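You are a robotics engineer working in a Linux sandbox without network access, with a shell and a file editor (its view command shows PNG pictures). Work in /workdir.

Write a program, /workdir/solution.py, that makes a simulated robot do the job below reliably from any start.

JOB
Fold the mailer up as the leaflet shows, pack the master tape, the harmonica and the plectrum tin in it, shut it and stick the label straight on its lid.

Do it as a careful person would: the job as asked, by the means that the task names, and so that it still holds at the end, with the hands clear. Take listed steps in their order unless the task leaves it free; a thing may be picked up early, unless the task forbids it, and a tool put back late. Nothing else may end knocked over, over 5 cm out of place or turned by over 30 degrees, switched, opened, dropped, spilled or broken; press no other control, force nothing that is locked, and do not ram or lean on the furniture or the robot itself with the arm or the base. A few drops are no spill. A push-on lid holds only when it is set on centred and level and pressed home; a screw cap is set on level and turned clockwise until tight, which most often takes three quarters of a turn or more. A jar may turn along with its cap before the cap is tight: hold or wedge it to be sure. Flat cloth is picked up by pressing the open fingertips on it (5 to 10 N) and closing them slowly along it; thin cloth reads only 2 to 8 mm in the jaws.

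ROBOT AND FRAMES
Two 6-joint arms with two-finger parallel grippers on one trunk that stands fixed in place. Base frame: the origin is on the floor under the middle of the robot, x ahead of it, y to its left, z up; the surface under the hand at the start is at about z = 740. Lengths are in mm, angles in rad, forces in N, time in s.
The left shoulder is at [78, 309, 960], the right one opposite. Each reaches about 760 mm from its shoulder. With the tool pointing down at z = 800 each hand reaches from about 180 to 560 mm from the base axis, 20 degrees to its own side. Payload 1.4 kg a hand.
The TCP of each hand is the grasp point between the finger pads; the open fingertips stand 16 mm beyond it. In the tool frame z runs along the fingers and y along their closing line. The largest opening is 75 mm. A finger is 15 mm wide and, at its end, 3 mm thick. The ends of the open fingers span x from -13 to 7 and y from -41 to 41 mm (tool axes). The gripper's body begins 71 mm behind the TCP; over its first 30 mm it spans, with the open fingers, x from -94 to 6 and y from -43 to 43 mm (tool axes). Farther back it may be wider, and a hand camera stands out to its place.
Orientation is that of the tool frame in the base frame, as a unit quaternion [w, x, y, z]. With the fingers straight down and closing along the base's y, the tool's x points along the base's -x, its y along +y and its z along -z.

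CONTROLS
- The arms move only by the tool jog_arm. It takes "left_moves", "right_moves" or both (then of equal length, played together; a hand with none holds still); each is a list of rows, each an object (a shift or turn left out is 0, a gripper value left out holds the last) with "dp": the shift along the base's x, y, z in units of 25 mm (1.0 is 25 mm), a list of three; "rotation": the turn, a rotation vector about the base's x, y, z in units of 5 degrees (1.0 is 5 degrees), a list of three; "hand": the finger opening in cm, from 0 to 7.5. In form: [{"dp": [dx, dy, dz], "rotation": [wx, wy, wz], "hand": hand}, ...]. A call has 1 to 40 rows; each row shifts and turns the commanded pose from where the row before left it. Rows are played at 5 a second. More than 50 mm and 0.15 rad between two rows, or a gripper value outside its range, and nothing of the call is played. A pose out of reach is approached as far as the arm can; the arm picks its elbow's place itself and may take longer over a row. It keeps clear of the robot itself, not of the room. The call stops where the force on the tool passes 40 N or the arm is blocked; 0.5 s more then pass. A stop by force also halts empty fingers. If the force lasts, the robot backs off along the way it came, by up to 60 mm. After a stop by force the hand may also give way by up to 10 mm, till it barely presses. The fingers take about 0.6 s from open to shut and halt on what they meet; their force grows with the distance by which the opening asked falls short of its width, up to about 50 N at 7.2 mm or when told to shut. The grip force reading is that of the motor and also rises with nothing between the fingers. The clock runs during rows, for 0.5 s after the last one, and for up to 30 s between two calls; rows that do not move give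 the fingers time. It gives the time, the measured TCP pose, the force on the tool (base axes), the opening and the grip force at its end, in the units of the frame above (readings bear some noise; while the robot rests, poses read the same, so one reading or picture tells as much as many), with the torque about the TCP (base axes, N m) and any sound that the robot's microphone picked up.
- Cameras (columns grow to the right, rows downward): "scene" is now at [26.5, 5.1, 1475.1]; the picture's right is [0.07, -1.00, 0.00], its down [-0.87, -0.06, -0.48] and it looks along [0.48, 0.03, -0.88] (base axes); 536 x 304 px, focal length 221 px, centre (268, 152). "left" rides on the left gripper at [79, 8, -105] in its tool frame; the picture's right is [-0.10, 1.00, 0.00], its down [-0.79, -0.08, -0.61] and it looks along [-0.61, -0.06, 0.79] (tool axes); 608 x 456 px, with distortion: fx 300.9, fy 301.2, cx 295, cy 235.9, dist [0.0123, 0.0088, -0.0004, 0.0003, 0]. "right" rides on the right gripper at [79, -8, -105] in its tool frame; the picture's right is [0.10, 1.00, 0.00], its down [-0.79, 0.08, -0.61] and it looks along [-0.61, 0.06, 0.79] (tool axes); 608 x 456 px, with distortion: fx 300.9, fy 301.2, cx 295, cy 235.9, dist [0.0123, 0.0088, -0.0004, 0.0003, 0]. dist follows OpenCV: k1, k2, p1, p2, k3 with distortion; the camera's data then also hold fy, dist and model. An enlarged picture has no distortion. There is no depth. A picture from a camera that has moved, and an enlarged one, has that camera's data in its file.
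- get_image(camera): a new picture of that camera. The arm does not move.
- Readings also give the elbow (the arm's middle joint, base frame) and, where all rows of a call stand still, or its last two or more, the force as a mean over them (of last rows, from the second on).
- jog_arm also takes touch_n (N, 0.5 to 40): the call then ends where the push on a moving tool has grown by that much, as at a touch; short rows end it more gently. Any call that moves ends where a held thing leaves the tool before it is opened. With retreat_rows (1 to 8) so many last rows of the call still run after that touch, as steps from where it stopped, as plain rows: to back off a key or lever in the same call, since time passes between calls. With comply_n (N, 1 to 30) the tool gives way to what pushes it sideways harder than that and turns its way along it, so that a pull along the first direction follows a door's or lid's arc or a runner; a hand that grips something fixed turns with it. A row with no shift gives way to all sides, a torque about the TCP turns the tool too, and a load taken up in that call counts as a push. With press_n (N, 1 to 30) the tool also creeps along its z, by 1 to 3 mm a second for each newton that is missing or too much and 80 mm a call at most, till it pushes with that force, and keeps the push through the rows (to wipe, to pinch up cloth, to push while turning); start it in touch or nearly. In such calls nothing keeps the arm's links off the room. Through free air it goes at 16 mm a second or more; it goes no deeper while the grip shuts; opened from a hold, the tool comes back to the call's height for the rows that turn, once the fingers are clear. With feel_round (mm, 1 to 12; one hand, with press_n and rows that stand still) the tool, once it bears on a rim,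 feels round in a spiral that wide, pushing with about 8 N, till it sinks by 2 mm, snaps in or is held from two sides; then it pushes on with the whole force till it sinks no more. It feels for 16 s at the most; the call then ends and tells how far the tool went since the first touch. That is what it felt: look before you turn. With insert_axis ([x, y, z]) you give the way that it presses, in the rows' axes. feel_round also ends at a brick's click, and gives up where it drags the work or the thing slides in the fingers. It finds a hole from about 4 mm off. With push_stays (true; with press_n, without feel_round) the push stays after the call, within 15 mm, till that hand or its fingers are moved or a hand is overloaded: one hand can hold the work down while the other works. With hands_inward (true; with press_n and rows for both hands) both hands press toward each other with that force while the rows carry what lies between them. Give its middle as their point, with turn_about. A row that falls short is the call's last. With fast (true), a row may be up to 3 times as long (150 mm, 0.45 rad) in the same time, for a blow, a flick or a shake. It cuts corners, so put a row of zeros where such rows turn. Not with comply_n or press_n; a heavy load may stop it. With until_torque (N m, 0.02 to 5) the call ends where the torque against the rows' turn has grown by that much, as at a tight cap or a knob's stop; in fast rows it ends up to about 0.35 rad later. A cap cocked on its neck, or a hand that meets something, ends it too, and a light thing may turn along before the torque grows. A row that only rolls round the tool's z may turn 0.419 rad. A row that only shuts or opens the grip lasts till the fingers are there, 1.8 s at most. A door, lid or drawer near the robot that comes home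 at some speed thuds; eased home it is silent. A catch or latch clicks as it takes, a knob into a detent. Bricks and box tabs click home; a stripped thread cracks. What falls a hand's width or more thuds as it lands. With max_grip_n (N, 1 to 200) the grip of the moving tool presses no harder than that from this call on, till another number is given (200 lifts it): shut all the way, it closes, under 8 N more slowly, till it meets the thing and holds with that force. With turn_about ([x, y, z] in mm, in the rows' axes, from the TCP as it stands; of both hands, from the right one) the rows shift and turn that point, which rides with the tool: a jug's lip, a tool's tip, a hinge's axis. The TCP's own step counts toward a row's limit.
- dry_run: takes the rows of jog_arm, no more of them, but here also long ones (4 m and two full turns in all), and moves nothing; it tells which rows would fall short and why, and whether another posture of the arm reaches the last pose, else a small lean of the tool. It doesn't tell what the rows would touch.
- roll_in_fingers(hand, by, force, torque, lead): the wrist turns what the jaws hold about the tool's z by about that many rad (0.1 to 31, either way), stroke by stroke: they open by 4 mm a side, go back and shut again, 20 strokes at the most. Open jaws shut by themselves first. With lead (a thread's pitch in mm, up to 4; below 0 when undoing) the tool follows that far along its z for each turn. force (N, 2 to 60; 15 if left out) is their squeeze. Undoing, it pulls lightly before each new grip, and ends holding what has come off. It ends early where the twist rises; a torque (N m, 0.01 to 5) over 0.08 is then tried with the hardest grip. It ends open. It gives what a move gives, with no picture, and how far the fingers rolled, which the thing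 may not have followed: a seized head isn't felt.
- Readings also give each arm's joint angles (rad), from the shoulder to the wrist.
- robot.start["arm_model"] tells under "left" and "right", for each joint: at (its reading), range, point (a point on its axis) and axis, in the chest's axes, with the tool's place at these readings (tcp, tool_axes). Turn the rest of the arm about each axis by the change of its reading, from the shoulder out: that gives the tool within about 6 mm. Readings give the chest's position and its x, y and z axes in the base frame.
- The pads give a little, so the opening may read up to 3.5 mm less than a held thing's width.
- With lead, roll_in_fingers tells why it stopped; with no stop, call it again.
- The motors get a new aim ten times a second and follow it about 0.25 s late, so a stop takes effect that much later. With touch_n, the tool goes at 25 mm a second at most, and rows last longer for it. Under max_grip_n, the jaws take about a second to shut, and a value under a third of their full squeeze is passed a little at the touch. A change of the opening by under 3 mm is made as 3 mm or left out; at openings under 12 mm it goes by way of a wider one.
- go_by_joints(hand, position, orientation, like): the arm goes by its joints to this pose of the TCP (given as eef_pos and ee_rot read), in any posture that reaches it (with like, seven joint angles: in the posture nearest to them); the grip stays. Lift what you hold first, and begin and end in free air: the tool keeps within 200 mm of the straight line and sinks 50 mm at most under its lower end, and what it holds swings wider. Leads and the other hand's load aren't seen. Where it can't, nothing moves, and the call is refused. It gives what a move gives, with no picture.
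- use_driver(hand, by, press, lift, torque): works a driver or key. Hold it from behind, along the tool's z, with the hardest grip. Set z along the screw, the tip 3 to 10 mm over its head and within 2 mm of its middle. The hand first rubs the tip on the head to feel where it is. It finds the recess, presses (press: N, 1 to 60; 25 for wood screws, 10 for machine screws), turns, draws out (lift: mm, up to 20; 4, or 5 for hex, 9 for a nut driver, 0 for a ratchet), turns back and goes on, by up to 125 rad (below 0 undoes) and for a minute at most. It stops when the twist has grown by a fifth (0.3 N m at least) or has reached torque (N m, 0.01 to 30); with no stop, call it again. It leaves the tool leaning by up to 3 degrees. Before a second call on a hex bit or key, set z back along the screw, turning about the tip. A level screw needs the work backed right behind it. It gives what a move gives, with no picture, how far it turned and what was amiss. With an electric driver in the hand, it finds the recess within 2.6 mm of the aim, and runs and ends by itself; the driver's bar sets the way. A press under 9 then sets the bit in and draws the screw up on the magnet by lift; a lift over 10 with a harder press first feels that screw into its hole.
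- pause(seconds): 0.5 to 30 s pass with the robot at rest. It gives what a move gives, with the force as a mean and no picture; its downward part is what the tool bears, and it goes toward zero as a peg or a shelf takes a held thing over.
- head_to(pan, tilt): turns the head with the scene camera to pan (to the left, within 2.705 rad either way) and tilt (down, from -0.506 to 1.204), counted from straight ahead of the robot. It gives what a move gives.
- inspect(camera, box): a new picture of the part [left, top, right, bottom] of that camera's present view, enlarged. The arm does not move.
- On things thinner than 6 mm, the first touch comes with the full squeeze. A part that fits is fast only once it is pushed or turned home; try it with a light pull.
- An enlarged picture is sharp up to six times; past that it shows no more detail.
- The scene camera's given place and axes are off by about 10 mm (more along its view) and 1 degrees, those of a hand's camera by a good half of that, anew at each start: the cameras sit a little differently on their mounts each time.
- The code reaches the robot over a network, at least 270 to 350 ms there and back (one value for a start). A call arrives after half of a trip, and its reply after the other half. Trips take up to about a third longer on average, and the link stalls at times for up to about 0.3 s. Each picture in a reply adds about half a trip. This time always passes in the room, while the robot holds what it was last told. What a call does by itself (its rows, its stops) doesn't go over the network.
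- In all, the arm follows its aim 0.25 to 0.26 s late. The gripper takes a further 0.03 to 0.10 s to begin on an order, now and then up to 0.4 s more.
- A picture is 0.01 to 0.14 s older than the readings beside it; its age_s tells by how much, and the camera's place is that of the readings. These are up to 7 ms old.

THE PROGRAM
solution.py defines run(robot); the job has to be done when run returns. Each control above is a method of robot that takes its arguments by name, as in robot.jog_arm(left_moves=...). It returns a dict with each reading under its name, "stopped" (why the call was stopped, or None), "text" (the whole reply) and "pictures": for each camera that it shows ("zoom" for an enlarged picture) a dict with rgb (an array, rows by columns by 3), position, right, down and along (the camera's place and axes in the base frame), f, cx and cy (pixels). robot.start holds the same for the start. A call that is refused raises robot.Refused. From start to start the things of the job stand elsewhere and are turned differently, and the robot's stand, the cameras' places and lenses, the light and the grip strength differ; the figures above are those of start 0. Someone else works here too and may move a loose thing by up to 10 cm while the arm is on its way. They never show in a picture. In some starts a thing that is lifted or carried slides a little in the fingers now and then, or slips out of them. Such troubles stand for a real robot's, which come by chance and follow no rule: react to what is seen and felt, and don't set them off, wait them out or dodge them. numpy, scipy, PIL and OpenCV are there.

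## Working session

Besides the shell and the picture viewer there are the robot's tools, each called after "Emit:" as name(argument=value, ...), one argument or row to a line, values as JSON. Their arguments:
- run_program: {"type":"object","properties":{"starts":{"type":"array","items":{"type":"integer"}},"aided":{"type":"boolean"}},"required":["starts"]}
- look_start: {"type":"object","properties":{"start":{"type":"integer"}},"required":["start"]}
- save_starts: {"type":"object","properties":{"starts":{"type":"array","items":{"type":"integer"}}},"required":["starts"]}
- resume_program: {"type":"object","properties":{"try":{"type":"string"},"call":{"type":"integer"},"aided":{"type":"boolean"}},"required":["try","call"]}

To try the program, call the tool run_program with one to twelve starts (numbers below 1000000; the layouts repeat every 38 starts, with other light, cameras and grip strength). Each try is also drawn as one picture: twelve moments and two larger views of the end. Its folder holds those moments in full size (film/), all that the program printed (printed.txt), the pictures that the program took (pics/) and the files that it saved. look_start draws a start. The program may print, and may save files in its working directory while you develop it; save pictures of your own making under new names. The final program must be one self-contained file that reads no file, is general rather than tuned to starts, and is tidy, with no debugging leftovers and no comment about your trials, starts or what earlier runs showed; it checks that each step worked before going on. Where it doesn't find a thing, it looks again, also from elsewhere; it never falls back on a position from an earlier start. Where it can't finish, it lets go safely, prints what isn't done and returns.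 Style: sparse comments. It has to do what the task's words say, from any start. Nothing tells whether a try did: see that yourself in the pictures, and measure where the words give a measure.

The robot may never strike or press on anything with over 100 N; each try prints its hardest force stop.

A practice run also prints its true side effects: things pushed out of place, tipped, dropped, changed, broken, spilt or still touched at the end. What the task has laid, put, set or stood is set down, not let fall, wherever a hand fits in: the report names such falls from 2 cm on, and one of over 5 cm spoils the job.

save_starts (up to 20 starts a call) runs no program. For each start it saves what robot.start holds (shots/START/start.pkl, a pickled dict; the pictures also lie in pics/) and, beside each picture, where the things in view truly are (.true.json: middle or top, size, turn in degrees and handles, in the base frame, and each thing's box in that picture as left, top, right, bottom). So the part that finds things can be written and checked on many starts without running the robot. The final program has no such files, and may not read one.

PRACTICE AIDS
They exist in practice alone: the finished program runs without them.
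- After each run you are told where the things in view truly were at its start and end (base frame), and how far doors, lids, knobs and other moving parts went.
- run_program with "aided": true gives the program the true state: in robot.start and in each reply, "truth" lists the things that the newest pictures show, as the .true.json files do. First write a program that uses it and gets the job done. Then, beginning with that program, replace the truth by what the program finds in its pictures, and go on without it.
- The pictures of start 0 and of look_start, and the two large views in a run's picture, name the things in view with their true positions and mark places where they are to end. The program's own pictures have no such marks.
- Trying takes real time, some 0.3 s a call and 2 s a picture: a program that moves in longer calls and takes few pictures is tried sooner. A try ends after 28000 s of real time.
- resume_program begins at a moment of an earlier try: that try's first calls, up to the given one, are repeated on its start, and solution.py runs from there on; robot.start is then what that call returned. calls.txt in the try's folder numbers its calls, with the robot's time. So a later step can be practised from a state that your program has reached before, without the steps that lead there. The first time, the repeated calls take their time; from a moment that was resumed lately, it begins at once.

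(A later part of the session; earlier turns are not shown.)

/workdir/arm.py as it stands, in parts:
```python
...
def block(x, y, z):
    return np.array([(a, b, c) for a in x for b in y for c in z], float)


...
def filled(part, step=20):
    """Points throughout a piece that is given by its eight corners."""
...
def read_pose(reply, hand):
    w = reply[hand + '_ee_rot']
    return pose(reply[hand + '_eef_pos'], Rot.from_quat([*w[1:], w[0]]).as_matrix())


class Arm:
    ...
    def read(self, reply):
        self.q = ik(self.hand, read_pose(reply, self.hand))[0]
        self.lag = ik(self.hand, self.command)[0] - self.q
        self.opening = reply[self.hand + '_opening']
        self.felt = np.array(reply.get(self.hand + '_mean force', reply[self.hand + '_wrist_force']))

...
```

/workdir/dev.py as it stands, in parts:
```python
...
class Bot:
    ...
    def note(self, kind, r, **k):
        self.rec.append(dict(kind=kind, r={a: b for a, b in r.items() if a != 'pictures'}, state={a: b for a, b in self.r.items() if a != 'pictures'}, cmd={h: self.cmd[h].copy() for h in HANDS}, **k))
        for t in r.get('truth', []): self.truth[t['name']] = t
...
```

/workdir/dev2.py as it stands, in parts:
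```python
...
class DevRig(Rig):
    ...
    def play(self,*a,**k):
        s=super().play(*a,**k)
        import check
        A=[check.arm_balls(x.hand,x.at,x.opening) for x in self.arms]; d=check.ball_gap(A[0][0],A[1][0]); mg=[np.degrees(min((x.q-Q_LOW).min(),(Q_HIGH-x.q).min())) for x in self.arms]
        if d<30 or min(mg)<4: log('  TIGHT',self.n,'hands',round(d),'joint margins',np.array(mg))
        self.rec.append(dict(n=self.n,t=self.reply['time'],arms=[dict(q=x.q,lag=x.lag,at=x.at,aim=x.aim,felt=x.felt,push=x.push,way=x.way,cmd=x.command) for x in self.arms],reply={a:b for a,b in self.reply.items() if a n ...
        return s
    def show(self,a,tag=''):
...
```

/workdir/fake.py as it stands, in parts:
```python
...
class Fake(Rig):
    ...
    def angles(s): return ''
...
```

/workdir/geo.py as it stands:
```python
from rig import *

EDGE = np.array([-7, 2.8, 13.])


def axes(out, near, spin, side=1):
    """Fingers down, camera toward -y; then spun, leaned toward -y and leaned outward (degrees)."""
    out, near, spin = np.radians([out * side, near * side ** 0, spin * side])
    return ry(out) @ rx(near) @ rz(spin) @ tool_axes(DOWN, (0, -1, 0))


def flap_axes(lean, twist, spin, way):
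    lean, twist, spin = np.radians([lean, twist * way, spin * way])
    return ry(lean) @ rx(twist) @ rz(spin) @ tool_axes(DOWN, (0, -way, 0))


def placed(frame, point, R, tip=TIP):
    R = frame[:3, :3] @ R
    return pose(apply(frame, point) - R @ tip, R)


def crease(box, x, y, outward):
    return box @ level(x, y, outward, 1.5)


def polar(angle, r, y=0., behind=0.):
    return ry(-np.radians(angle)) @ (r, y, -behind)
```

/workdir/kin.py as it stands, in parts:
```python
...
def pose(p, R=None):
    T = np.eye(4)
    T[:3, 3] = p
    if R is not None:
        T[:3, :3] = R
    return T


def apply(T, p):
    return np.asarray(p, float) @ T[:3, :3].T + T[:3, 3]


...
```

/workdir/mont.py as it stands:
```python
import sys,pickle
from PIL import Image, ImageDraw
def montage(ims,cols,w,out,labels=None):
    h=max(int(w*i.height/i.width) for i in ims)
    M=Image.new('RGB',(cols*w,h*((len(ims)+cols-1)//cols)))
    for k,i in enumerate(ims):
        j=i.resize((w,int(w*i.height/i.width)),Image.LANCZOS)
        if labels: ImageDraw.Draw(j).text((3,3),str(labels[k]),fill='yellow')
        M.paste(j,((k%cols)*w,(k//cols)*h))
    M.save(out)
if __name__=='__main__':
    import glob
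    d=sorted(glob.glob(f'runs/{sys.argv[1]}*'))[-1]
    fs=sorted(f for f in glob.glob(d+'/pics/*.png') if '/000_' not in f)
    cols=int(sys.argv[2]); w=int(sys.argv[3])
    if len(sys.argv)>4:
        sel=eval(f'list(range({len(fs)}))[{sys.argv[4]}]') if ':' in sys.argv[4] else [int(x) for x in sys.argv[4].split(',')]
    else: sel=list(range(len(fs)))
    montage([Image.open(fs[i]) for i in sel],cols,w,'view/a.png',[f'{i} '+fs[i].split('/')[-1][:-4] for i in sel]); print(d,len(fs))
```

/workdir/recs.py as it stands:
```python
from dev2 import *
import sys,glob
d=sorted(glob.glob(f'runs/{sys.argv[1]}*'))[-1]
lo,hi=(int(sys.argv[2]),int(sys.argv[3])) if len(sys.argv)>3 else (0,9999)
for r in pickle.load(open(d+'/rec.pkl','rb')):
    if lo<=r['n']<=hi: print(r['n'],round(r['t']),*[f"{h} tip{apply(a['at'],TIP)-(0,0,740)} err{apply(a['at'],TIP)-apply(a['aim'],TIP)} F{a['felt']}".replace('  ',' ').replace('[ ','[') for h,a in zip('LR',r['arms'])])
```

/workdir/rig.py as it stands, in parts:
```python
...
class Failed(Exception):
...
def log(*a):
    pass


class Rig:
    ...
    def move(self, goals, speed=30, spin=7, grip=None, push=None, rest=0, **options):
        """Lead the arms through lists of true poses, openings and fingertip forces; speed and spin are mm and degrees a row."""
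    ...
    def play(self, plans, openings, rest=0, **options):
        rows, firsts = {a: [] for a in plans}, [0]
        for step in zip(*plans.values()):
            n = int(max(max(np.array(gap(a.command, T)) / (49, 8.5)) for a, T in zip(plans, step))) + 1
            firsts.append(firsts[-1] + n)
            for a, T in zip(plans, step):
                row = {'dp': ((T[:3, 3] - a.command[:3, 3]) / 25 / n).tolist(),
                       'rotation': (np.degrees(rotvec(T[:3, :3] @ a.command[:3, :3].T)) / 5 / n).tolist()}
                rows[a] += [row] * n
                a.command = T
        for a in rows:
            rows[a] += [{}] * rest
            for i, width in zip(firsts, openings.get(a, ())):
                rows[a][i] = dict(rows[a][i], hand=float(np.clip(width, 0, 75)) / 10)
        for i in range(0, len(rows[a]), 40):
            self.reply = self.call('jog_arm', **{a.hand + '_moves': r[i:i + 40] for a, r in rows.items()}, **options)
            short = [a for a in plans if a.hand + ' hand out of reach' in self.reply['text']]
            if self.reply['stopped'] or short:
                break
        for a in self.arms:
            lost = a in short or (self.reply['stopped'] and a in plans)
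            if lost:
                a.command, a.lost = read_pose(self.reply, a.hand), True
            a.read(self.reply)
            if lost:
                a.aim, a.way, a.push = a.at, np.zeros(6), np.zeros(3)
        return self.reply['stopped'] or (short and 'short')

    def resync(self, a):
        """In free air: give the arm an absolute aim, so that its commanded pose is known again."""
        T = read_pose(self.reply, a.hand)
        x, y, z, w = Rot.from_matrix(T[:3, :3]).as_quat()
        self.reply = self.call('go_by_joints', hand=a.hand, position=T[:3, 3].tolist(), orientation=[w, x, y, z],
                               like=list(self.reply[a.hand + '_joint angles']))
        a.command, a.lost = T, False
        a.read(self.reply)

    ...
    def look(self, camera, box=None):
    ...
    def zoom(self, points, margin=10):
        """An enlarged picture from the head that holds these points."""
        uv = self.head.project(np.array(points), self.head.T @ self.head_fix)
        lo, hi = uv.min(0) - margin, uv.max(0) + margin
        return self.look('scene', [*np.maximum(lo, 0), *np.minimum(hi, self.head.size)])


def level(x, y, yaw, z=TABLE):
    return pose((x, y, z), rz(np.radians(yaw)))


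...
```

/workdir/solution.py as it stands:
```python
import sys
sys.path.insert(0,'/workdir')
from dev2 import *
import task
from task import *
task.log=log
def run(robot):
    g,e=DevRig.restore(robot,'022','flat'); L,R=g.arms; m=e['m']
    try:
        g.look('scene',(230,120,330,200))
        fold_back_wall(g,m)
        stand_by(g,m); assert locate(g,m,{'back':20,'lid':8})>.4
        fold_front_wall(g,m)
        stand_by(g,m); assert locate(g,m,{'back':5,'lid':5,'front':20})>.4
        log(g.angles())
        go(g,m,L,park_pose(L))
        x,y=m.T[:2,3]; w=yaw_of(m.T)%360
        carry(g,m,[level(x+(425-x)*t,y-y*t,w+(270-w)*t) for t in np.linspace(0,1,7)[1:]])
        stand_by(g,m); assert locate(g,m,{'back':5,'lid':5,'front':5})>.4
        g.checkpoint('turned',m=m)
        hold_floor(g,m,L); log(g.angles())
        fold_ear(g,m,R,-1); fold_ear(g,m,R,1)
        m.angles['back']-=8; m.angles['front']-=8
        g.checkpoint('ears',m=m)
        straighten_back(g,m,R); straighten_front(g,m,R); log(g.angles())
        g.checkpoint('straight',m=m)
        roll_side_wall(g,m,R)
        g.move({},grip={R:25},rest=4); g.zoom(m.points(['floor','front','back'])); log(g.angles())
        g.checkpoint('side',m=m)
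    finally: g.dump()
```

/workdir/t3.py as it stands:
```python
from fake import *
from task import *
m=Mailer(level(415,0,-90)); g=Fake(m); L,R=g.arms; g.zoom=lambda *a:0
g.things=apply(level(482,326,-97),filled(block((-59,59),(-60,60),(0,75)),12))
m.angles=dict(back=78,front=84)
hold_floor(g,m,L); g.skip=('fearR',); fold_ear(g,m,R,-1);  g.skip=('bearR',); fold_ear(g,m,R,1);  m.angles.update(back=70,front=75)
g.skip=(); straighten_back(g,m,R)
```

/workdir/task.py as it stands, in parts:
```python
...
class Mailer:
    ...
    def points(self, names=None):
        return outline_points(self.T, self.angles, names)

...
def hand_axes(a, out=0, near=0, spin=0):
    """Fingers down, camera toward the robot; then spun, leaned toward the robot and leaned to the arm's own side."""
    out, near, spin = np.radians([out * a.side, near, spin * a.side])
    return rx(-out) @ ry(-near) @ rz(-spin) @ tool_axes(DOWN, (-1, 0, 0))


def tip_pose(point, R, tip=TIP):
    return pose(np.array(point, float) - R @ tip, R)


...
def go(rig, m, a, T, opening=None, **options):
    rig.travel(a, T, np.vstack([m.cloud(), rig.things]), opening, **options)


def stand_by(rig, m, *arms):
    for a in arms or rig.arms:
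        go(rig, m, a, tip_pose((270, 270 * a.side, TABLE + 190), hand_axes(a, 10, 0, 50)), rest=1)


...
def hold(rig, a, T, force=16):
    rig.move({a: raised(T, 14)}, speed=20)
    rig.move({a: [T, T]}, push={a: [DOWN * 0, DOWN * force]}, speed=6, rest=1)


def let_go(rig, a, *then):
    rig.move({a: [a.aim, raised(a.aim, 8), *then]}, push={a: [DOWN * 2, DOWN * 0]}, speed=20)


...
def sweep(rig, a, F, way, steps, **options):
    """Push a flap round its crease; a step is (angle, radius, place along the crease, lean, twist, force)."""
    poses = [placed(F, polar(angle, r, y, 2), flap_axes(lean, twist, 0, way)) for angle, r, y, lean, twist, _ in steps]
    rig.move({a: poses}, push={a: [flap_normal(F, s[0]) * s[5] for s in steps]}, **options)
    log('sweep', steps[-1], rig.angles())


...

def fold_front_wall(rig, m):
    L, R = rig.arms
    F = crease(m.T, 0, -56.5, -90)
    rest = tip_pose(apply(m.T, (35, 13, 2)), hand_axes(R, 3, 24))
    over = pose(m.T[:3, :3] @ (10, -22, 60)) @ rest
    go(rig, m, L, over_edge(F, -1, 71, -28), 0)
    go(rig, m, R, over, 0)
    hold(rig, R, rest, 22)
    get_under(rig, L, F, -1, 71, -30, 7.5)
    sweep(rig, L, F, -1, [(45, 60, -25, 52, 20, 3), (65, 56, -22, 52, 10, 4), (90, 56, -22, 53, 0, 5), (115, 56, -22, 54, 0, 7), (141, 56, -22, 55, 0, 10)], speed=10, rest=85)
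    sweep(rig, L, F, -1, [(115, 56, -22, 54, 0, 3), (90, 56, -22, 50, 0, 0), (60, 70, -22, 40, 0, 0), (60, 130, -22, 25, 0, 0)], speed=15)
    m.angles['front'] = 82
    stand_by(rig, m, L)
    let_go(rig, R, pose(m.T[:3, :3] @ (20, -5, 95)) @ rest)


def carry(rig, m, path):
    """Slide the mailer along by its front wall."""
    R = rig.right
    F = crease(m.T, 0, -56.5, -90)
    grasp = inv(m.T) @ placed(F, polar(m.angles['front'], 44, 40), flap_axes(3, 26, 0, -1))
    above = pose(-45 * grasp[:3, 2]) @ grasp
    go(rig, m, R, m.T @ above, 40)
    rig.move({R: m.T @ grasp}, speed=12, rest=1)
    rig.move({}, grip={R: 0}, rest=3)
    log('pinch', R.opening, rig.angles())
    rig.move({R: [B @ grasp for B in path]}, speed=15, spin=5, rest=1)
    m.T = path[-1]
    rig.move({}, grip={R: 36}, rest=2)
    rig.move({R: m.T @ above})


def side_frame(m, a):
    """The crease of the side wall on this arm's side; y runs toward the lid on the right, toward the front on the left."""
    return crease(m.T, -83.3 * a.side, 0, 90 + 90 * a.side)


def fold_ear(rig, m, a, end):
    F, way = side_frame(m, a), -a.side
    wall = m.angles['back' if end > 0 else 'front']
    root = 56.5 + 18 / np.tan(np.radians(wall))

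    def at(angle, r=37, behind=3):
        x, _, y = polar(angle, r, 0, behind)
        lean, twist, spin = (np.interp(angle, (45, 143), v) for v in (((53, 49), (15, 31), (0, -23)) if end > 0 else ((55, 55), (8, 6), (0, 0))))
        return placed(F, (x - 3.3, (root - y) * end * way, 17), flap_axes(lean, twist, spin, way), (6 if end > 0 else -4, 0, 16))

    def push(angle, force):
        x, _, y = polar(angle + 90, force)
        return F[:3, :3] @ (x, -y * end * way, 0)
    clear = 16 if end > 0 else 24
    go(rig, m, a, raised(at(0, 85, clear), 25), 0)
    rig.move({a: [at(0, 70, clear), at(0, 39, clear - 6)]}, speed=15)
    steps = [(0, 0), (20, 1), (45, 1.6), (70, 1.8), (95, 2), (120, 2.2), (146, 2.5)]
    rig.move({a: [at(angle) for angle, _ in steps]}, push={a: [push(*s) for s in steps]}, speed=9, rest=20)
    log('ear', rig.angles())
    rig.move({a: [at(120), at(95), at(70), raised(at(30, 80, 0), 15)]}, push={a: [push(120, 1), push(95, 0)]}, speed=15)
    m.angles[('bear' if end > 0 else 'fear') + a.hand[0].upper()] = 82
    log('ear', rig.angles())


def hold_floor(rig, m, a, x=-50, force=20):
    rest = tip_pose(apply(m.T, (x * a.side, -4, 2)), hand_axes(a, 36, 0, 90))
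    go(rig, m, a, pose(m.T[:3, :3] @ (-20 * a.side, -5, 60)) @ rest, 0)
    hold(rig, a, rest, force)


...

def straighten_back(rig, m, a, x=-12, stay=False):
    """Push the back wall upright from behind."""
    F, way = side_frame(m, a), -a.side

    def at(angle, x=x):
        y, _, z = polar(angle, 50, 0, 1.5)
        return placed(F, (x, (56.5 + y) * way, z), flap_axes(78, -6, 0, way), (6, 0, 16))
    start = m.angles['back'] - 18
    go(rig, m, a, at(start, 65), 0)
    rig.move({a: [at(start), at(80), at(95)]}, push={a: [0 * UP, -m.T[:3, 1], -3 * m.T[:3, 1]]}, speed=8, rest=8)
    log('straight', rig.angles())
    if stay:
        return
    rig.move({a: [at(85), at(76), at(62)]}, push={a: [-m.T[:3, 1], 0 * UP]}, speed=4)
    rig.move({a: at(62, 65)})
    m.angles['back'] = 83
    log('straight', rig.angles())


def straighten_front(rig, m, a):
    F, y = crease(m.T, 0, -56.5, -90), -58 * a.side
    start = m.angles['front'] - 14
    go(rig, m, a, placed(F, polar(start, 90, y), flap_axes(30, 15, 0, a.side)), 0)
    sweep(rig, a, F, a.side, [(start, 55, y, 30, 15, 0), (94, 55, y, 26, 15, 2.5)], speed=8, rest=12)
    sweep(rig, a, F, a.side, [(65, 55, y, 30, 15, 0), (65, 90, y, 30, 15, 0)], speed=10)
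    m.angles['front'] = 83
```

```bash
cd /workdir; python3 - <<'E'
s=open('task.py').read()
a=s.index('def straighten_back'); b=s.index('def straighten_front')
s=s[:a]+'''def straighten_back(rig, m, a, x=-10):
    """Push the back wall upright from behind."""
    F, way = side_frame(m, a), -a.side

    def at(angle, x=x, lean=76, twist=7):
        y, _, z = polar(angle, 48, 0, 1.5)
        return placed(F, (x, (56.5 + y) * way, z), flap_axes(lean, twist, 4, way), (6, 0, 16))
    start = m.angles['back'] - 13
    go(rig, m, a, at(start, 45, 62, 16), 0)
    rig.move({a: [at(start, 15), at(start), at(80), at(95)]}, push={a: [0 * UP, 0 * UP, -m.T[:3, 1], -3 * m.T[:3, 1]]}, speed=8, rest=8)
    log('straight', rig.angles())
    rig.move({a: [at(85), at(76), at(68)]}, push={a: [-m.T[:3, 1], 0 * UP]}, speed=4)
    rig.move({a: [at(68, 15), at(68, 45, 62, 16)]}, speed=15)
    m.angles['back'] = 83
    log('straight', rig.angles())


'''+s[b:]
s=s.replace("(x * a.side, -4, 2)","(x * a.side, -7, 2)")
s=s.replace("flap_axes(lean, twist, spin, way), (6 if end > 0 else -4, 0, 16))","flap_axes(lean, twist, spin, way), (6 if end > 0 else np.interp(angle, (60, 120), (-4, 6)), 0, 16))")
s=s.replace("(146, 2.5)]","(156, 2.3)]")
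open('task.py','w').write(s)
E
python3 t3.py
```

```text
travel left (0, 1) 2 379 [50, 50]
travel right (0, 1) 2 462 [50, 38]
5 fold_ear 188 rbearR 1 wp5
6 fold_ear 190 rbearR 1 wp0
travel right (0, 0, 22, 1) 28 184 [30, 33]
9 fold_ear 188 rback 4 wp6; rwingR 4 wp6
travel right (0, 0, 20, 1) 26 155 [31, 39]
12 straighten_back 233 rtable 18 wp0; rwingR 8 wp3
13 straighten_back 235 rwingR 8 wp0; rtable 23 wp2
14 straighten_back 236 rtable 23 wp0
```

```bash
cd /workdir; python3 - <<'E'
s=open('task.py').read()
s=s.replace("lean, twist, spin = (np.interp(angle, (45, 143), v) for v in (((53, 49), (15, 31), (0, -23)) if end > 0 else ((55, 55), (8, 6), (0, 0))))",
"turns = ((53, 53, 50, 48), (15, 17, 27, 34), (0, -3, -17, -26)) if end > 0 else ((55,) * 4, (11, 18, 18, 5), (0,) * 4)\n        lean, twist, spin = (np.interp(angle, (0, 60, 115, 154), v) for v in turns)").replace("(156, 2.3)]","(154, 2.3)]")
open('task.py','w').write(s)
E
python3 t3.py
```

```text
travel left (0, 1) 2 379 [50, 50]
travel right (0, 1) 2 481 [50, 38]
travel right (0, 0, 23, 1) 28 262 [29, 33]
9 fold_ear 189 rback 8 wp6
travel right (0, 0, 19, 1) 25 163 [31, 39]
12 straighten_back 234 rtable 18 wp0; rwingR 8 wp3
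13 straighten_back 236 rwingR 8 wp0; rtable 23 wp2
14 straighten_back 237 rtable 23 wp0
```

Emit:
resume_program(
  try="022_start21",
  call=82,
  aided=true,
)

```text
start 21: the program crashed; ended at 278 s after 47 calls; force stops 1, the hardest at 40 N; side effects: post box is still touched; picture: runs/035_start21/film.png
truly, at the start (base frame, mm): mailer middle [402.0, -11.0, 741.0], turned -102.0 degrees; master tape middle [550.0, -368.0, 752.0], turned 83.0 degrees; mailer inside top [406.0, -12.0, 743.0], turned -102.0 degrees; harmonica middle [455.0, -352.0, 753.0], turned 76.0 degrees; plectrum tin middle [369.0, -336.0, 752.0], turned 86.0 degrees; label middle [439.0, 334.0, 815.0], turned -97.0 degrees; label feeder middle [476.0, 329.0, 777.0], turned -97.0 degrees; mailer left inner wall middle [443.0, 181.0, 741.0], turned to 0.0 degrees (shut 90.0, open 0.0); purple post tray middle [463.0, -353.0, 746.0], turned 80.0 degrees; mailer left wall top middle [435.0, 144.0, 741.0], turned to 0.0 degrees (shut 90.0, open 0.0); mailer left front ear middle [335.0, 111.0, 741.0], turned to -0.0 degrees (shut 90.0, open 0.0); mailer left outer wall middle [427.0, 106.0, 741.0], turned to -0.0 degrees (shut 90.0, open 0.0); mailer right inner wall middle [362.0, -203.0, 741.0], turned to 0.0 degrees (shut 90.0, open 0.0); mailer front wall middle [313.0, 8.0, 741.0], turned to 0.0 degrees (shut 90.0, open 0.0); mailer left back ear middle [513.0, 74.0, 741.0], turned to 0.0 degrees (shut 90.0, open 0.0)
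truly, at the end (base frame, mm): mailer middle [404.0, 37.0, 741.0], turned 169.0 degrees; master tape middle [551.0, -372.0, 752.0], turned 85.0 degrees; mailer inside top [404.0, 33.0, 743.0], turned 169.0 degrees; harmonica middle [456.0, -358.0, 753.0], turned 78.0 degrees; plectrum tin middle [370.0, -345.0, 752.0], turned 88.0 degrees; label middle [439.0, 334.0, 815.0], turned -97.0 degrees; mailer back wall middle [392.0, -26.0, 776.0], turned to 77.6 degrees (shut 90.0, open 0.0); mailer right outer wall middle [288.0, 59.0, 742.0], turned to 0.0 degrees (shut 90.0, open 0.0); mailer right back ear middle [289.0, -6.0, 775.0], turned to -0.8 degrees (shut 90.0, open 0.0); mailer front wall middle [422.0, 127.0, 742.0], turned to 0.0 degrees (shut 90.0, open 0.0); mailer right wall top middle [249.0, 67.0, 742.0], turned to 0.0 degrees (shut 90.0, open 0.0); mailer right front ear middle [318.0, 146.0, 742.0], turned to 0.1 degrees (shut 90.0, open 0.0); mailer lid middle [389.0, -45.0, 865.0], turned to 0.1 degrees (shut 90.0, open 0.0); mailer right lid wing middle [292.0, -26.0, 864.0], turned to 0.0 degrees (shut 90.0, open 0.0); label feeder middle [476.0, 329.0, 777.0], turned -97.0 degrees; mailer left front ear middle [525.0, 106.0, 742.0], turned to 0.1 degrees (shut 90.0, open 0.0)
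truly, parts that move: mailer left inner wall turns from 90 (shut) to 0 (open) degrees: 0 at the start, 0 to 0 on the way, 0 at the end; mailer left wall top turns from 90 (shut) to 0 (open) degrees: 0 at the start, 0 to 0 on the way, -0 at the end; mailer left front ear turns from 90 (shut) to 0 (open) degrees: -0 at the start, -0 to 0.1 on the way, 0.1 at the end; mailer left outer wall turns from 90 (shut) to 0 (open) degrees: -0 at the start, -0 to -0 on the way, 0 at the end; mailer right inner wall turns from 90 (shut) to 0 (open) degrees: 0 at the start, 0 to 0 on the way, 0 at the end; mailer front wall turns from 90 (shut) to 0 (open) degrees: 0 at the start, 0 to 1.2 on the way, 0 at the end; mailer left back ear turns from 90 (shut) to 0 (open) degrees: 0 at the start, -12.1 to 0.2 on the way, -0.8 at the end; mailer right front ear turns from 90 (shut) to 0 (open) degrees: 0.1 at the start, 0.1 to 0.1 on the way, 0.1 at the end
Traceback (most recent call last):
  File "solution.py", line 13, in run
    fold_front_wall(g,m)
    ~~~~~~~~~~~~~~~^^^^^
  File "/workdir/task.py", line 142, in fold_front_wall
    get_under(rig, L, F, -1, 71, -30, 7.5)
    ~~~~~~~~~^^^^^^^^^^^^^^^^^^^^^^^^^^^^^
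  File "/workdir/task.py", line 109, in get_under
    raise Failed('a flap could not be lifted')
rig.Failed: a flap could not be lifted
```

```bash
cd /workdir; grep -v ^travel $(ls -d runs/* | tail -1)/log.txt
```

```text
under -5.34 3.37 back=1.6 lid=2.5 tuck=0.3
sweep (63, 200, 5, 72, 15, 1) back=54.4 wingL=0.2 lid=12.1 tuck=3.5
sweep (141, 60, 5, 42, 15, 10) back=140.9 bearL=-12.1 wingL=0.2 lid=-6.3 bearR=-12.1
sweep (40, 140, 5, 55, 15, 0) back=81.5 bearL=-0.8 wingL=0.2 bearR=-0.8
locate [408.2  50.6] 179.09 {'back': 83, 'lid': -2} moved [0.5 0.6 0. ] sd [1.4 1.3 0.2 1.  1.4] 691 1094
under -5.26 -22.78 back=80.3 front=1.2 bearL=-0.8 bearR=-0.8
STOPPED 115 stopped in row 3 (right hand): the force on the tool passed its limit at 40 N (the readings are from after the stop); the commanded pose is now the measured one
under -7.59 -22.35 back=78.0 front=0.3 bearL=-0.8 bearR=-0.8
```

```bash
cd /workdir; python3 recs.py 035 104 122; python3 recs.py 030 104 115
```

```text
104 229 L tip[428.6 192.2 65.8] err[-1.9 1. -3.5] F[-3.5 0.9 -1.2] R tip[270.5 -271.5 192. ] err[0.5 -1.5 2. ] F[0.2 -0.6 -1.5]
105 234 L tip[430.9 190.6 66.7] err[0.5 -0.6 -2.6] F[-2.5 1.1 -0.5] R tip[362.1 55.4 58.5] err[-1.2 -4.9 -3.5] F[-1.5 -2.9 -0.3]
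106 236 L tip[431.1 190.4 66.6] err[0.6 -0.8 -2.6] F[-2.6 1.  0.3] R tip[372.6 32.5 13.8] err[-0.4 -5.7 -2.2] F[0.1 0.4 0.5]
107 239 L tip[431.3 190.3 66.6] err[0.8 -0.9 -2.7] F[-2.3 0.2 1.4] R tip[366.2 33.7 -5. ] err[-6.8 -4.5 -7. ] F[-0.8 0.4 24.2]
108 240 L tip[429.9 190.7 14.2] err[-2.5 -0.4 -1.1] F[-0.1 -0.8 0.2] R tip[366.2 33.7 -5. ] err[-6.8 -4.5 -7. ] F[0.3 -0.2 25.2]
109 242 L tip[432.2 190.3  0.6] err[-0.2 1.2 1.8] F[0.4 0.7 5.4] R tip[366.2 33.7 -5. ] err[-6.8 -4.5 -7. ] F[-0.5 0. 25.1]
110 243 L tip[432.9 175.8  0.6] err[0.6 -5.4 1.8] F[-2.2 8.5 3.1] R tip[366.2 33.2 -4.9] err[-6.8 -4.9 -6.9] F[-0.4 -2.1 25.7]
111 247 L tip[423.3 140.3 21.2] err[-10.9 -28.8  6.5] F[0.6 0.5 2.2] R tip[366.3 31.7 -4.8] err[-6.6 -6.4 -6.8] F[-0.6 -0.5 25.5]
112 249 L tip[437.1 193.5 31.9] err[4.6 -2.7 -2.4] F[-3.1 0.8 -0.1] R tip[366.3 31.7 -4.8] err[-6.6 -6.4 -6.8] F[-0.2 0.2 24.9]
113 250 L tip[428.4 192.3 16.4] err[-4.  1.3 1.2] F[-0.8 -0.7 0.4] R tip[366.5 31.7 -4.8] err[-6.5 -6.4 -6.8] F[-0.7 0.2 24.9]
114 252 L tip[430.3 189.3  0.8] err[-2.  0.3 2.1] F[-0.3 2.  4.4] R tip[366.4 31.8 -4.9] err[-6.5 -6.3 -6.9] F[-1.1 0.6 25. ]
115 254 L tip[431.8 173.4  1. ] err[0. 0. 0.] F[0.7 -0.3 0.7] R tip[373.4 31.6  2.5] err[0.4 -6.5 0.5] F[-1.1 -1.3 4.6]
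116 257 L tip[422.5 138.3 20.8] err[-11.7 -28.4  6.1] F[0.2 -0.6 1.8] R tip[373.4 28.1  3.4] err[0.4 -10.  1.4] F[0.3 -1.1 3.1]
117 260 L tip[432.3 195.7 32.7] err[-0.2 -0.5 -1.6] F[-3.7 0.4 1.3] R tip[373.4 28.2  3.4] err[0.4 -9.9 1.4] F[0. -0.6 3.6]
118 261 L tip[429.7 189.5 15.1] err[-2.7 -1.8 -0.4] F[-2.8 0.7 0.2] R tip[373.4 28.3  3.4] err[0.4 -9.8 1.4] F[-0.1 -0.8 3.5]
119 262 L tip[435. 188.6  0.5] err[2.7 -0.6 1.5] F[2.8 1.3 5.9] R tip[373.4 28.3  3.4] err[0.4 -9.8 1.4] F[0.6 -0.2 2.8]
120 264 L tip[432.5 152.4  0.4] err[0.2 -28.9  1.4] F[-3.8 2.6 1.3] R tip[373.4 28.3  3.5] err[0.4 -9.8 1.5] F[-0.1 -0.6 3.1]
121 266 L tip[429.6 196.3 29.6] err[-2.9 0.2 -4.7] F[2.6 -0.4 -0.9] R tip[373.3 28.5  3.5] err[0.3 -9.6 1.5] F[0.8 -1.6 3.4]
122 267 L tip[428.9 193.5 18.4] err[-3.5 2.3 3.2] F[-0.1 0.1 1.6] R tip[373.3 28.6  3.5] err[0.3 -9.5 1.5] F[-0.4 -0.9 4.2]
104 218 L tip[432.1 188.9 67.2] err[2.9 -2.9 -2.1] F[-2.4 1.2 -0.3] R tip[367.8 32.1 -4.6] err[-5.9 -4. -6.6] F[-0.9 0.5 23.3]
105 219 L tip[429.4 191.4 14. ] err[-1.9 -0.5 -1.3] F[-0.1 0.  1.7] R tip[367.9 32.  -4.6] err[-5.8 -4.2 -6.6] F[1.2 0.5 25. ]
106 221 L tip[431.5 188.9  0.5] err[0.2 -0.9 1.7] F[0.5 0.6 5.2] R tip[368.  32.  -4.6] err[-5.7 -4.1 -6.6] F[0.4 1.3 24.6]
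107 222 L tip[432.8 176.8  0.6] err[1.5 -5.  1.8] F[-3.7 8.2 3.6] R tip[367.9 31.8 -4.5] err[-5.8 -4.3 -6.5] F[-0.4 1.7 24. ]
108 226 L tip[423.2 140.8 20.5] err[-10.1 -29.5  5.8] F[0.5 -0.5 2.2] R tip[368.  30.3 -4.5] err[-5.7 -5.8 -6.5] F[-0.6 -0.7 24.9]
109 228 L tip[437.4 193.9 31. ] err[6.1 -3. -3.3] F[-2.8 1.  0.6] R tip[367.9 30.2 -4.5] err[-5.7 -5.9 -6.5] F[-1.  0.8 26. ]
110 229 L tip[427. 192.4 15.7] err[-4.3 0.7 0.6] F[0.4 -0.5 0.2] R tip[368.  30.2 -4.4] err[-5.7 -5.9 -6.4] F[-1.  0. 25.5]
111 231 L tip[429.4 190.3  0.7] err[-1.8 0.5 2.1] F[-1.4 1.5 4.4] R tip[368.  30.2 -4.4] err[-5.7 -5.9 -6.4] F[0.8 1.3 25. ]
112 232 L tip[432.2 173.7  0.7] err[1. -8.  2.1] F[-3.5 8.3 2.7] R tip[368.  29.9 -4.4] err[-5.7 -6.3 -6.4] F[-0.4 0.5 24.5]
113 236 L tip[439.5 168.7 12. ] err[6.2 1.6 -2.7] F[1.4 5.4 0.6] R tip[368.1 27.7 -4.5] err[-5.5 -8.5 -6.5] F[-0.7 -0.8 25.8]
114 238 L tip[439.7 167.6 21.3] err[6.5 7.5 -5.7] F[1.7 3.6 -0.2] R tip[368.1 27.7 -4.5] err[-5.6 -8.4 -6.5] F[-0.9 -0.9 25. ]
115 246 L tip[428.4 55.2 38.8] err[-2.4 -10.  0.5] F[-2.1 2.9 7.2] R tip[368.3 27.4 -4.6] err[-5.3 -8.8 -6.6] F[0.1 -0. 25. ]
```

```bash
cd /workdir; python3 - <<'E'
s=open('task.py').read()
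a=s.index('def fold_front_wall'); b=s.index('def carry')
s=s[:a]+'''def fold_front_wall(rig, m):
    """Rock the blank back by its standing lid to get a finger under the front wall, then fold that."""
    L, R = rig.arms
    F, B = crease(m.T, 0, -56.5, -90), crease(m.T, 0, 56.5, 90)
    rest = tip_pose(apply(m.T, (35, 13, 2)), hand_axes(R, 3, 24))

    def lid(turned, r=220):
        return placed(B, polar(m.angles['back'] + turned, r, -25, -3), flap_axes(4, 22, 0, 1))

    def edge(r, z):
        return placed(F, (r, -28, z), flap_axes(42, 20, 0, -1))
    go(rig, m, L, edge(95, 40), 0)
    go(rig, m, R, lid(9, 270), 0)
    rig.move({R: lid(9), L: edge(92, 12)}, speed=20)
    rig.move({R: lid(-21)}, speed=10, rest=2)
    log('rocked', rig.angles()); rig.zoom(m.points())
    rig.move({L: edge(55, 12)}, speed=12)
    rig.move({R: [lid(7), lid(9, 270)]}, speed=12)
    go(rig, m, R, pose(m.T[:3, :3] @ (10, -22, 60)) @ rest)
    hold(rig, R, rest, 14)
    log('held', rig.angles())
    sweep(rig, L, F, -1, [(22, 57, -28, 46, 20, 2), (45, 57, -25, 52, 20, 3), (65, 56, -22, 52, 10, 3.5), (90, 56, -22, 53, 0, 4), (115, 56, -22, 54, 0, 6), (141, 56, -22, 55, 0, 10)], speed=10, rest=85)
    sweep(rig, L, F, -1, [(115, 56, -22, 54, 0, 3), (90, 56, -22, 50, 0, 0), (60, 70, -22, 40, 0, 0), (60, 130, -22, 25, 0, 0)], speed=15)
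    m.angles['front'] = 82
    stand_by(rig, m, L)
    let_go(rig, R, pose(m.T[:3, :3] @ (20, -5, 95)) @ rest)


'''+s[b:]
open('task.py','w').write(s)
s=open('rig.py').read()
a=s.index("        for a in self.arms:\n            lost"); b=s.index("    def resync")
s=s[:a]+'''        for a in self.arms:
            lost = a in short or self.reply['stopped']
            if lost:
                a.command, a.lost = read_pose(self.reply, a.hand), a.lost or a in short
            a.read(self.reply)
            if lost:
                a.aim, a.way, a.push = a.at, np.zeros(6), np.zeros(3)
        if self.reply['stopped'] or short:
            raise Failed(self.reply['stopped'] or 'a hand could not get to its aim')

'''+s[b:]
open('rig.py','w').write(s)
s=open('dev2.py').read()
s=s.replace("        s=super().play(*a,**k)\n        import check","        try: super().play(*a,**k)\n        finally: self.note()\n    def note(self):\n        import check").replace("not in('pictures','truth')}))\n        return s","not in('pictures','truth')}))")
open('dev2.py','w').write(s)
E
cat > t3.py <<'E'
from fake import *
from task import *
m=Mailer(level(405,45,180)); g=Fake(m); L,R=g.arms; g.zoom=lambda *a:0
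g.things=apply(level(482,326,-97),filled(block((-59,59),(-60,60),(0,75)),12))
m.angles=dict(back=81)
fold_front_wall(g,m)
E
python3 t3.py; sed -i "s/^        fold_front_wall(g,m)/        g.checkpoint('back',m=m); fold_front_wall(g,m)/" solution.py
```

```text
travel left (0, 1) 2 453 [50, 4]
travel right (0, 0, 29, 1) 36 577 [50, 50]
3 fold_front_wall 148 rtuck -1 wp0
5 fold_front_wall 151 rtuck -1 wp0
travel right (0, 1) 2 290 [50, 38]
7 hold 72 rlid 8 wp0; rwingR 8 wp0
8 hold 73 rlid 6 wp0; rwingR 6 wp0; rback 6 wp0
9 sweep 115 hands 31 wp5 L[  2. -44. -66.] R[-94.  44. -66.]
travel left (0, 1) 2 405 [50, 50]
12 let_go 77 rback 6 wp0; rlid 6 wp0; rwingR 6 wp0
```

Emit:
resume_program(
  try="022_start21",
  call=82,
  aided=true,
)

```text
start 21: the program crashed; ended at 305 s after 47 calls; force stops 0; side effects: none; picture: runs/036_start21/film.png
truly, at the start (base frame, mm): mailer middle [402.0, -11.0, 741.0], turned -102.0 degrees; master tape middle [550.0, -368.0, 752.0], turned 83.0 degrees; mailer inside top [406.0, -12.0, 743.0], turned -102.0 degrees; harmonica middle [455.0, -352.0, 753.0], turned 76.0 degrees; plectrum tin middle [369.0, -336.0, 752.0], turned 86.0 degrees; label middle [439.0, 334.0, 815.0], turned -97.0 degrees; label feeder middle [476.0, 329.0, 777.0], turned -97.0 degrees; mailer left inner wall middle [443.0, 181.0, 741.0], turned to 0.0 degrees (shut 90.0, open 0.0); purple post tray middle [463.0, -353.0, 746.0], turned 80.0 degrees; mailer left wall top middle [435.0, 144.0, 741.0], turned to 0.0 degrees (shut 90.0, open 0.0); mailer left front ear middle [335.0, 111.0, 741.0], turned to -0.0 degrees (shut 90.0, open 0.0); mailer left outer wall middle [427.0, 106.0, 741.0], turned to -0.0 degrees (shut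 90.0, open 0.0); mailer right inner wall middle [362.0, -203.0, 741.0], turned to 0.0 degrees (shut 90.0, open 0.0); mailer front wall middle [313.0, 8.0, 741.0], turned to 0.0 degrees (shut 90.0, open 0.0); mailer left back ear middle [513.0, 74.0, 741.0], turned to 0.0 degrees (shut 90.0, open 0.0)
truly, at the end (base frame, mm): mailer middle [402.0, 54.0, 741.0], turned 179.0 degrees; master tape middle [551.0, -372.0, 752.0], turned 85.0 degrees; mailer inside top [402.0, 50.0, 743.0], turned 179.0 degrees; harmonica middle [456.0, -358.0, 753.0], turned 78.0 degrees; plectrum tin middle [370.0, -345.0, 752.0], turned 88.0 degrees; label middle [439.0, 333.0, 815.0], turned -97.0 degrees; mailer tuck flap middle [400.0, -89.0, 936.0], turned to -1.2 degrees (shut 90.0, open 0.0); mailer right lid wing middle [302.0, -52.0, 856.0], turned to 0.0 degrees (shut 90.0, open 0.0); mailer right front ear middle [298.0, 146.0, 742.0], turned to 0.1 degrees (shut 90.0, open 0.0); mailer lid middle [400.0, -54.0, 857.0], turned to -0.2 degrees (shut 90.0, open 0.0); mailer front wall middle [404.0, 145.0, 742.0], turned to 0.0 degrees (shut 90.0, open 0.0); label feeder middle [476.0, 328.0, 777.0], turned -97.0 degrees; mailer right wall top middle [244.0, 56.0, 742.0], turned to 0.0 degrees (shut 90.0, open 0.0); mailer right outer wall middle [283.0, 56.0, 742.0], turned to 0.0 degrees (shut 90.0, open 0.0); purple post tray middle [464.0, -359.0, 746.0], turned 82.0 degrees; mailer right inner wall middle [206.0, 57.0, 742.0], turned to 0.0 degrees (shut 90.0, open 0.0)
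truly, parts that move: mailer left inner wall turns from 90 (shut) to 0 (open) degrees: 0 at the start, 0 to 0 on the way, 0 at the end; mailer left wall top turns from 90 (shut) to 0 (open) degrees: 0 at the start, 0 to 0 on the way, -0 at the end; mailer left front ear turns from 90 (shut) to 0 (open) degrees: -0 at the start, -0 to -0 on the way, 0 at the end; mailer left outer wall turns from 90 (shut) to 0 (open) degrees: -0 at the start, -0 to -0 on the way, 0 at the end; mailer right inner wall turns from 90 (shut) to 0 (open) degrees: 0 at the start, 0 to 0 on the way, 0 at the end; mailer front wall turns from 90 (shut) to 0 (open) degrees: 0 at the start, 0 to 0 on the way, 0 at the end; mailer left back ear turns from 90 (shut) to 0 (open) degrees: 0 at the start, -12.4 to 0.2 on the way, -0.9 at the end; mailer right front ear turns from 90 (shut) to 0 (open) degrees: 0.1 at the start, 0.1 to 0.1 on the way, 0.1 at the end
Traceback (most recent call last):
  File "solution.py", line 14, in run
    stand_by(g,m); assert locate(g,m,{'back':5,'lid':5,'front':20})>.4
                          ^^^^^^^^^^^^^^^^^^^^^^^^^^^^^^^^^^^^^^^^^^^^
AssertionError
```

```bash
cd /workdir; grep -v ^travel $(ls -d runs/* | tail -1)/log.txt
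```

```text
under -5.36 -20.58 tuck=0.3
under -5.32 3.4 back=1.6 lid=2.4
sweep (63, 200, 5, 72, 15, 1) back=54.9 wingL=0.2 lid=11.9 tuck=3.5
sweep (141, 60, 5, 42, 15, 10) back=141.1 bearL=-12.4 wingL=0.2 lid=-6.5 bearR=-12.4
sweep (40, 140, 5, 55, 15, 0) back=81.7 bearL=-0.9 wingL=0.2 bearR=-0.9
locate [408.2  50.6] 179.11 {'back': 83, 'lid': -2} moved [0.5 0.6 0. ] sd [1.4 1.3 0.2 1.  1.4] 685 1090
CHECKPOINT back call 108 t 234.9
rocked back=66.8 wingL=0.2 tuck=-1.2
held back=66.3 bearL=-0.9 lid=-0.2 bearR=-0.9
  TIGHT 121 hands 23 joint margins [35.  65.6]
sweep (141, 56, -22, 55, 0, 10) back=66.3 bearL=-0.9 lid=-0.2 bearR=-0.9
sweep (60, 130, -22, 25, 0, 0) back=66.3 bearL=-0.9 lid=-0.2 bearR=-0.9
locate [408.3  50.3] 179.2 {'back': 80, 'lid': -3, 'front': 97} moved [-0.1  0.3  0.1] sd [1.8 1.5 0.2 2.6 3.8 1. ] 486 1304
```

```bash
cd /workdir; python3 recs.py 036 109 120; python3 mont.py 036 2 760 "4:6"
```

```text
109 241 L tip[432.8 202.9 37.3] err[-5.8 1.2 -4.2] F[-0.5 -0.4 0.6] R tip[271.8 -271.9 190. ] err[1.8 -1.9 -0. ] F[1.1 -1.4 -1.1]
110 245 L tip[435.4 202.3 38. ] err[-3.2 0.7 -3.5] F[-0.5 -0.5 1. ] R tip[383.5  7.6 267. ] err[1. -0.8 -4.1] F[-2.5 -3.2 -2.1]
111 247 L tip[438.9 202.2 33. ] err[0.5 3.6 19.5] F[-7.9 5.7 21.9] R tip[381.5  2.8 217.8] err[-0.9 -3.6 -3.4] F[2.6 3.2 1.7]
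112 251 L tip[439.3 201.9 33.4] err[0.8 3.2 19.9] F[-7.8 6.2 22.4] R tip[382.6 -106.4 197.8] err[1.8 -1.3 0.1] F[1.9 2.1 0.8]
114 253 L tip[445.6 186.5 26.7] err[7.7 24.9 13.2] F[-8.6 12.2 12.5] R tip[382.6 -106.4 198.2] err[1.8 -1.3 0.5] F[2.5 2.3 -0.1]
115 257 L tip[442.7 160.5 22.8] err[4.8 -1.1 9.3] F[0.9 -0.6 0.5] R tip[387.8  7.7 269.3] err[5.2 -0.6 -1.9] F[-2.1 -2.2 -2.1]
116 259 L tip[442.5 160.5 22.7] err[4.6 -1.1 9.2] F[0.1 -0.2 1.6] R tip[362.7 57.1 58.9] err[-0.6 -3.2 -3.1] F[1.1 0.3 1.3]
117 261 L tip[442.3 160.5 22.6] err[4.4 -1.1 9.1] F[0.3 -0.4 1.1] R tip[374.6 33.6 14.6] err[1.6 -4.6 -1.4] F[-0.8 0.5 1.3]
118 263 L tip[442. 160.7 22.2] err[4.1 -0.9 8.7] F[-0.2 0.3 0.3] R tip[371.5 35.8 -0.9] err[-1.5 -2.3 -2.9] F[0.1 0.7 17.7]
runs/036_start21 9
```

View /workdir/view/a.png

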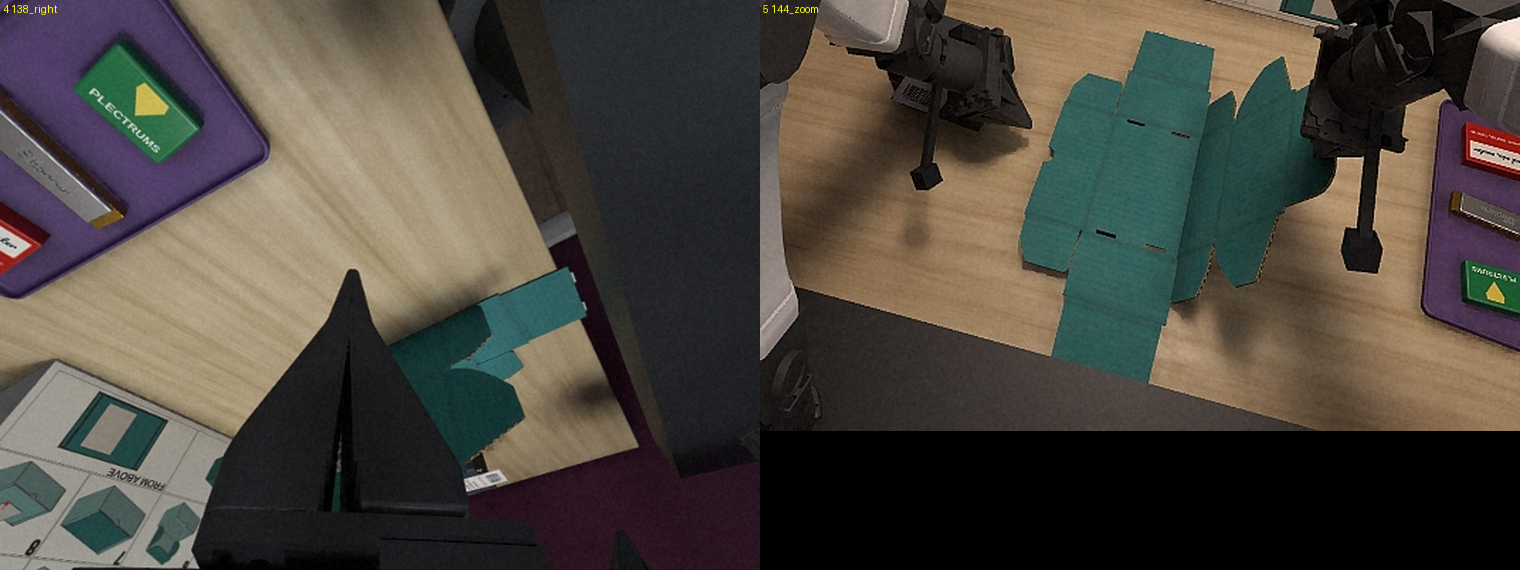

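```bash
cd /workdir; python3 - <<'E'
s=open('task.py').read()
s=s.replace('''    def edge(r, z):
        return placed(F, (r, -28, z), flap_axes(42, 20, 0, -1))
    go(rig, m, L, edge(95, 40), 0)''','''    def edge(r, z, lean=18):
        return placed(F, (r, -28, z), flap_axes(lean, 20, 0, -1))
    go(rig, m, L, edge(84, 50), 0)''').replace("L: edge(92, 12)","L: edge(84, 9)").replace("lid(-21)","lid(-33)").replace("rig.move({L: edge(55, 12)}, speed=12)","rig.move({L: edge(55, 9, 36)}, speed=10, spin=5)").replace("[lid(7), lid(9, 270)]","[lid(0), lid(9, 270)]")
open('task.py','w').write(s)
s=open('solution.py').read()
a=s.index("        g.look("); b=s.index("fold_front_wall(g,m)")
s=s[:a]+"        "+s[b:]
s=s.replace("'022','flat'","'036','back'")
open('solution.py','w').write(s)
E
python3 t3.py
```

```text
travel left (0, 1) 2 361 [50, 49]
travel right (0, 0, 29, 1) 36 577 [50, 50]
3 fold_front_wall 148 rtuck -1 wp0
5 fold_front_wall 151 rtuck -1 wp0
travel right (0, 1) 2 290 [50, 38]
7 hold 72 rlid 8 wp0; rwingR 8 wp0
8 hold 73 rlid 6 wp0; rwingR 6 wp0; rback 6 wp0
9 sweep 115 hands 31 wp5 L[  2. -44. -66.] R[-94.  44. -66.]
travel left (0, 1) 2 405 [50, 50]
12 let_go 77 rback 6 wp0; rlid 6 wp0; rwingR 6 wp0
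```

Emit:
resume_program(
  try="036_start21",
  call=108,
  aided=true,
)

```text
start 21: the program ran to its end; ended at 440 s after 69 calls; force stops 0; side effects: post box is still touched; post box right inner is still touched; picture: runs/037_start21/film.png
truly, at the start (base frame, mm): mailer middle [402.0, -11.0, 741.0], turned -102.0 degrees; master tape middle [550.0, -368.0, 752.0], turned 83.0 degrees; mailer inside top [406.0, -12.0, 743.0], turned -102.0 degrees; harmonica middle [455.0, -352.0, 753.0], turned 76.0 degrees; plectrum tin middle [369.0, -336.0, 752.0], turned 86.0 degrees; label middle [439.0, 334.0, 815.0], turned -97.0 degrees; label feeder middle [476.0, 329.0, 777.0], turned -97.0 degrees; mailer left inner wall middle [443.0, 181.0, 741.0], turned to 0.0 degrees (shut 90.0, open 0.0); purple post tray middle [463.0, -353.0, 746.0], turned 80.0 degrees; mailer left wall top middle [435.0, 144.0, 741.0], turned to 0.0 degrees (shut 90.0, open 0.0); mailer left front ear middle [335.0, 111.0, 741.0], turned to -0.0 degrees (shut 90.0, open 0.0); mailer left outer wall middle [427.0, 106.0, 741.0], turned to -0.0 degrees (shut 90.0, open 0.0); mailer right inner wall middle [362.0, -203.0, 741.0], turned to 0.0 degrees (shut 90.0, open 0.0); mailer front wall middle [313.0, 8.0, 741.0], turned to 0.0 degrees (shut 90.0, open 0.0); mailer left back ear middle [513.0, 74.0, 741.0], turned to 0.0 degrees (shut 90.0, open 0.0)
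truly, at the end (base frame, mm): mailer middle [425.0, 0.0, 741.0], turned -91.0 degrees; master tape middle [551.0, -372.0, 752.0], turned 85.0 degrees; mailer inside top [429.0, 0.0, 743.0], turned -91.0 degrees; harmonica middle [456.0, -358.0, 753.0], turned 78.0 degrees; plectrum tin middle [370.0, -345.0, 752.0], turned 88.0 degrees; label middle [439.0, 334.0, 815.0], turned -97.0 degrees; mailer right front ear middle [389.0, -79.0, 778.0], turned to 89.4 degrees (shut 90.0, open 0.0); mailer right outer wall middle [423.0, -83.0, 777.0], turned to 89.2 degrees (shut 90.0, open 0.0); mailer right inner wall middle [423.0, -71.0, 781.0], turned to 98.8 degrees (shut 90.0, open 0.0); mailer right wall top middle [423.0, -81.0, 814.0], turned to 70.6 degrees (shut 90.0, open 0.0); mailer left outer wall middle [427.0, 119.0, 742.0], turned to 0.1 degrees (shut 90.0, open 0.0); mailer left front ear middle [366.0, 106.0, 775.0], turned to -0.6 degrees (shut 90.0, open 0.0); mailer front wall middle [365.0, 1.0, 776.0], turned to 84.7 degrees (shut 90.0, open 0.0); mailer left back ear middle [487.0, 104.0, 775.0], turned to -0.8 degrees (shut 90.0, open 0.0); mailer back wall middle [485.0, -1.0, 777.0], turned to 83.1 degrees (shut 90.0, open 0.0); mailer left wall top middle [427.0, 158.0, 742.0], turned to -0.0 degrees (shut 90.0, open 0.0)
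truly, parts that move: mailer left inner wall turns from 90 (shut) to 0 (open) degrees: 0 at the start, 0 to 0 on the way, -0 at the end; mailer left wall top turns from 90 (shut) to 0 (open) degrees: 0 at the start, 0 to 0 on the way, -0 at the end; mailer left front ear turns from 90 (shut) to 0 (open) degrees: -0 at the start, -14.5 to -0 on the way, -0.6 at the end; mailer left outer wall turns from 90 (shut) to 0 (open) degrees: -0 at the start, -0 to 0.1 on the way, 0.1 at the end; mailer right inner wall turns from 90 (shut) to 0 (open) degrees: 0 at the start, 0 to 111 on the way, 98.8 at the end; mailer front wall turns from 90 (shut) to 0 (open) degrees: 0 at the start, 0 to 142.1 on the way, 84.7 at the end; mailer left back ear turns from 90 (shut) to 0 (open) degrees: 0 at the start, -12.4 to 0.2 on the way, -0.8 at the end; mailer right front ear turns from 90 (shut) to 0 (open) degrees: 0.1 at the start, -14.5 to 154.1 on the way, 89.4 at the end
```

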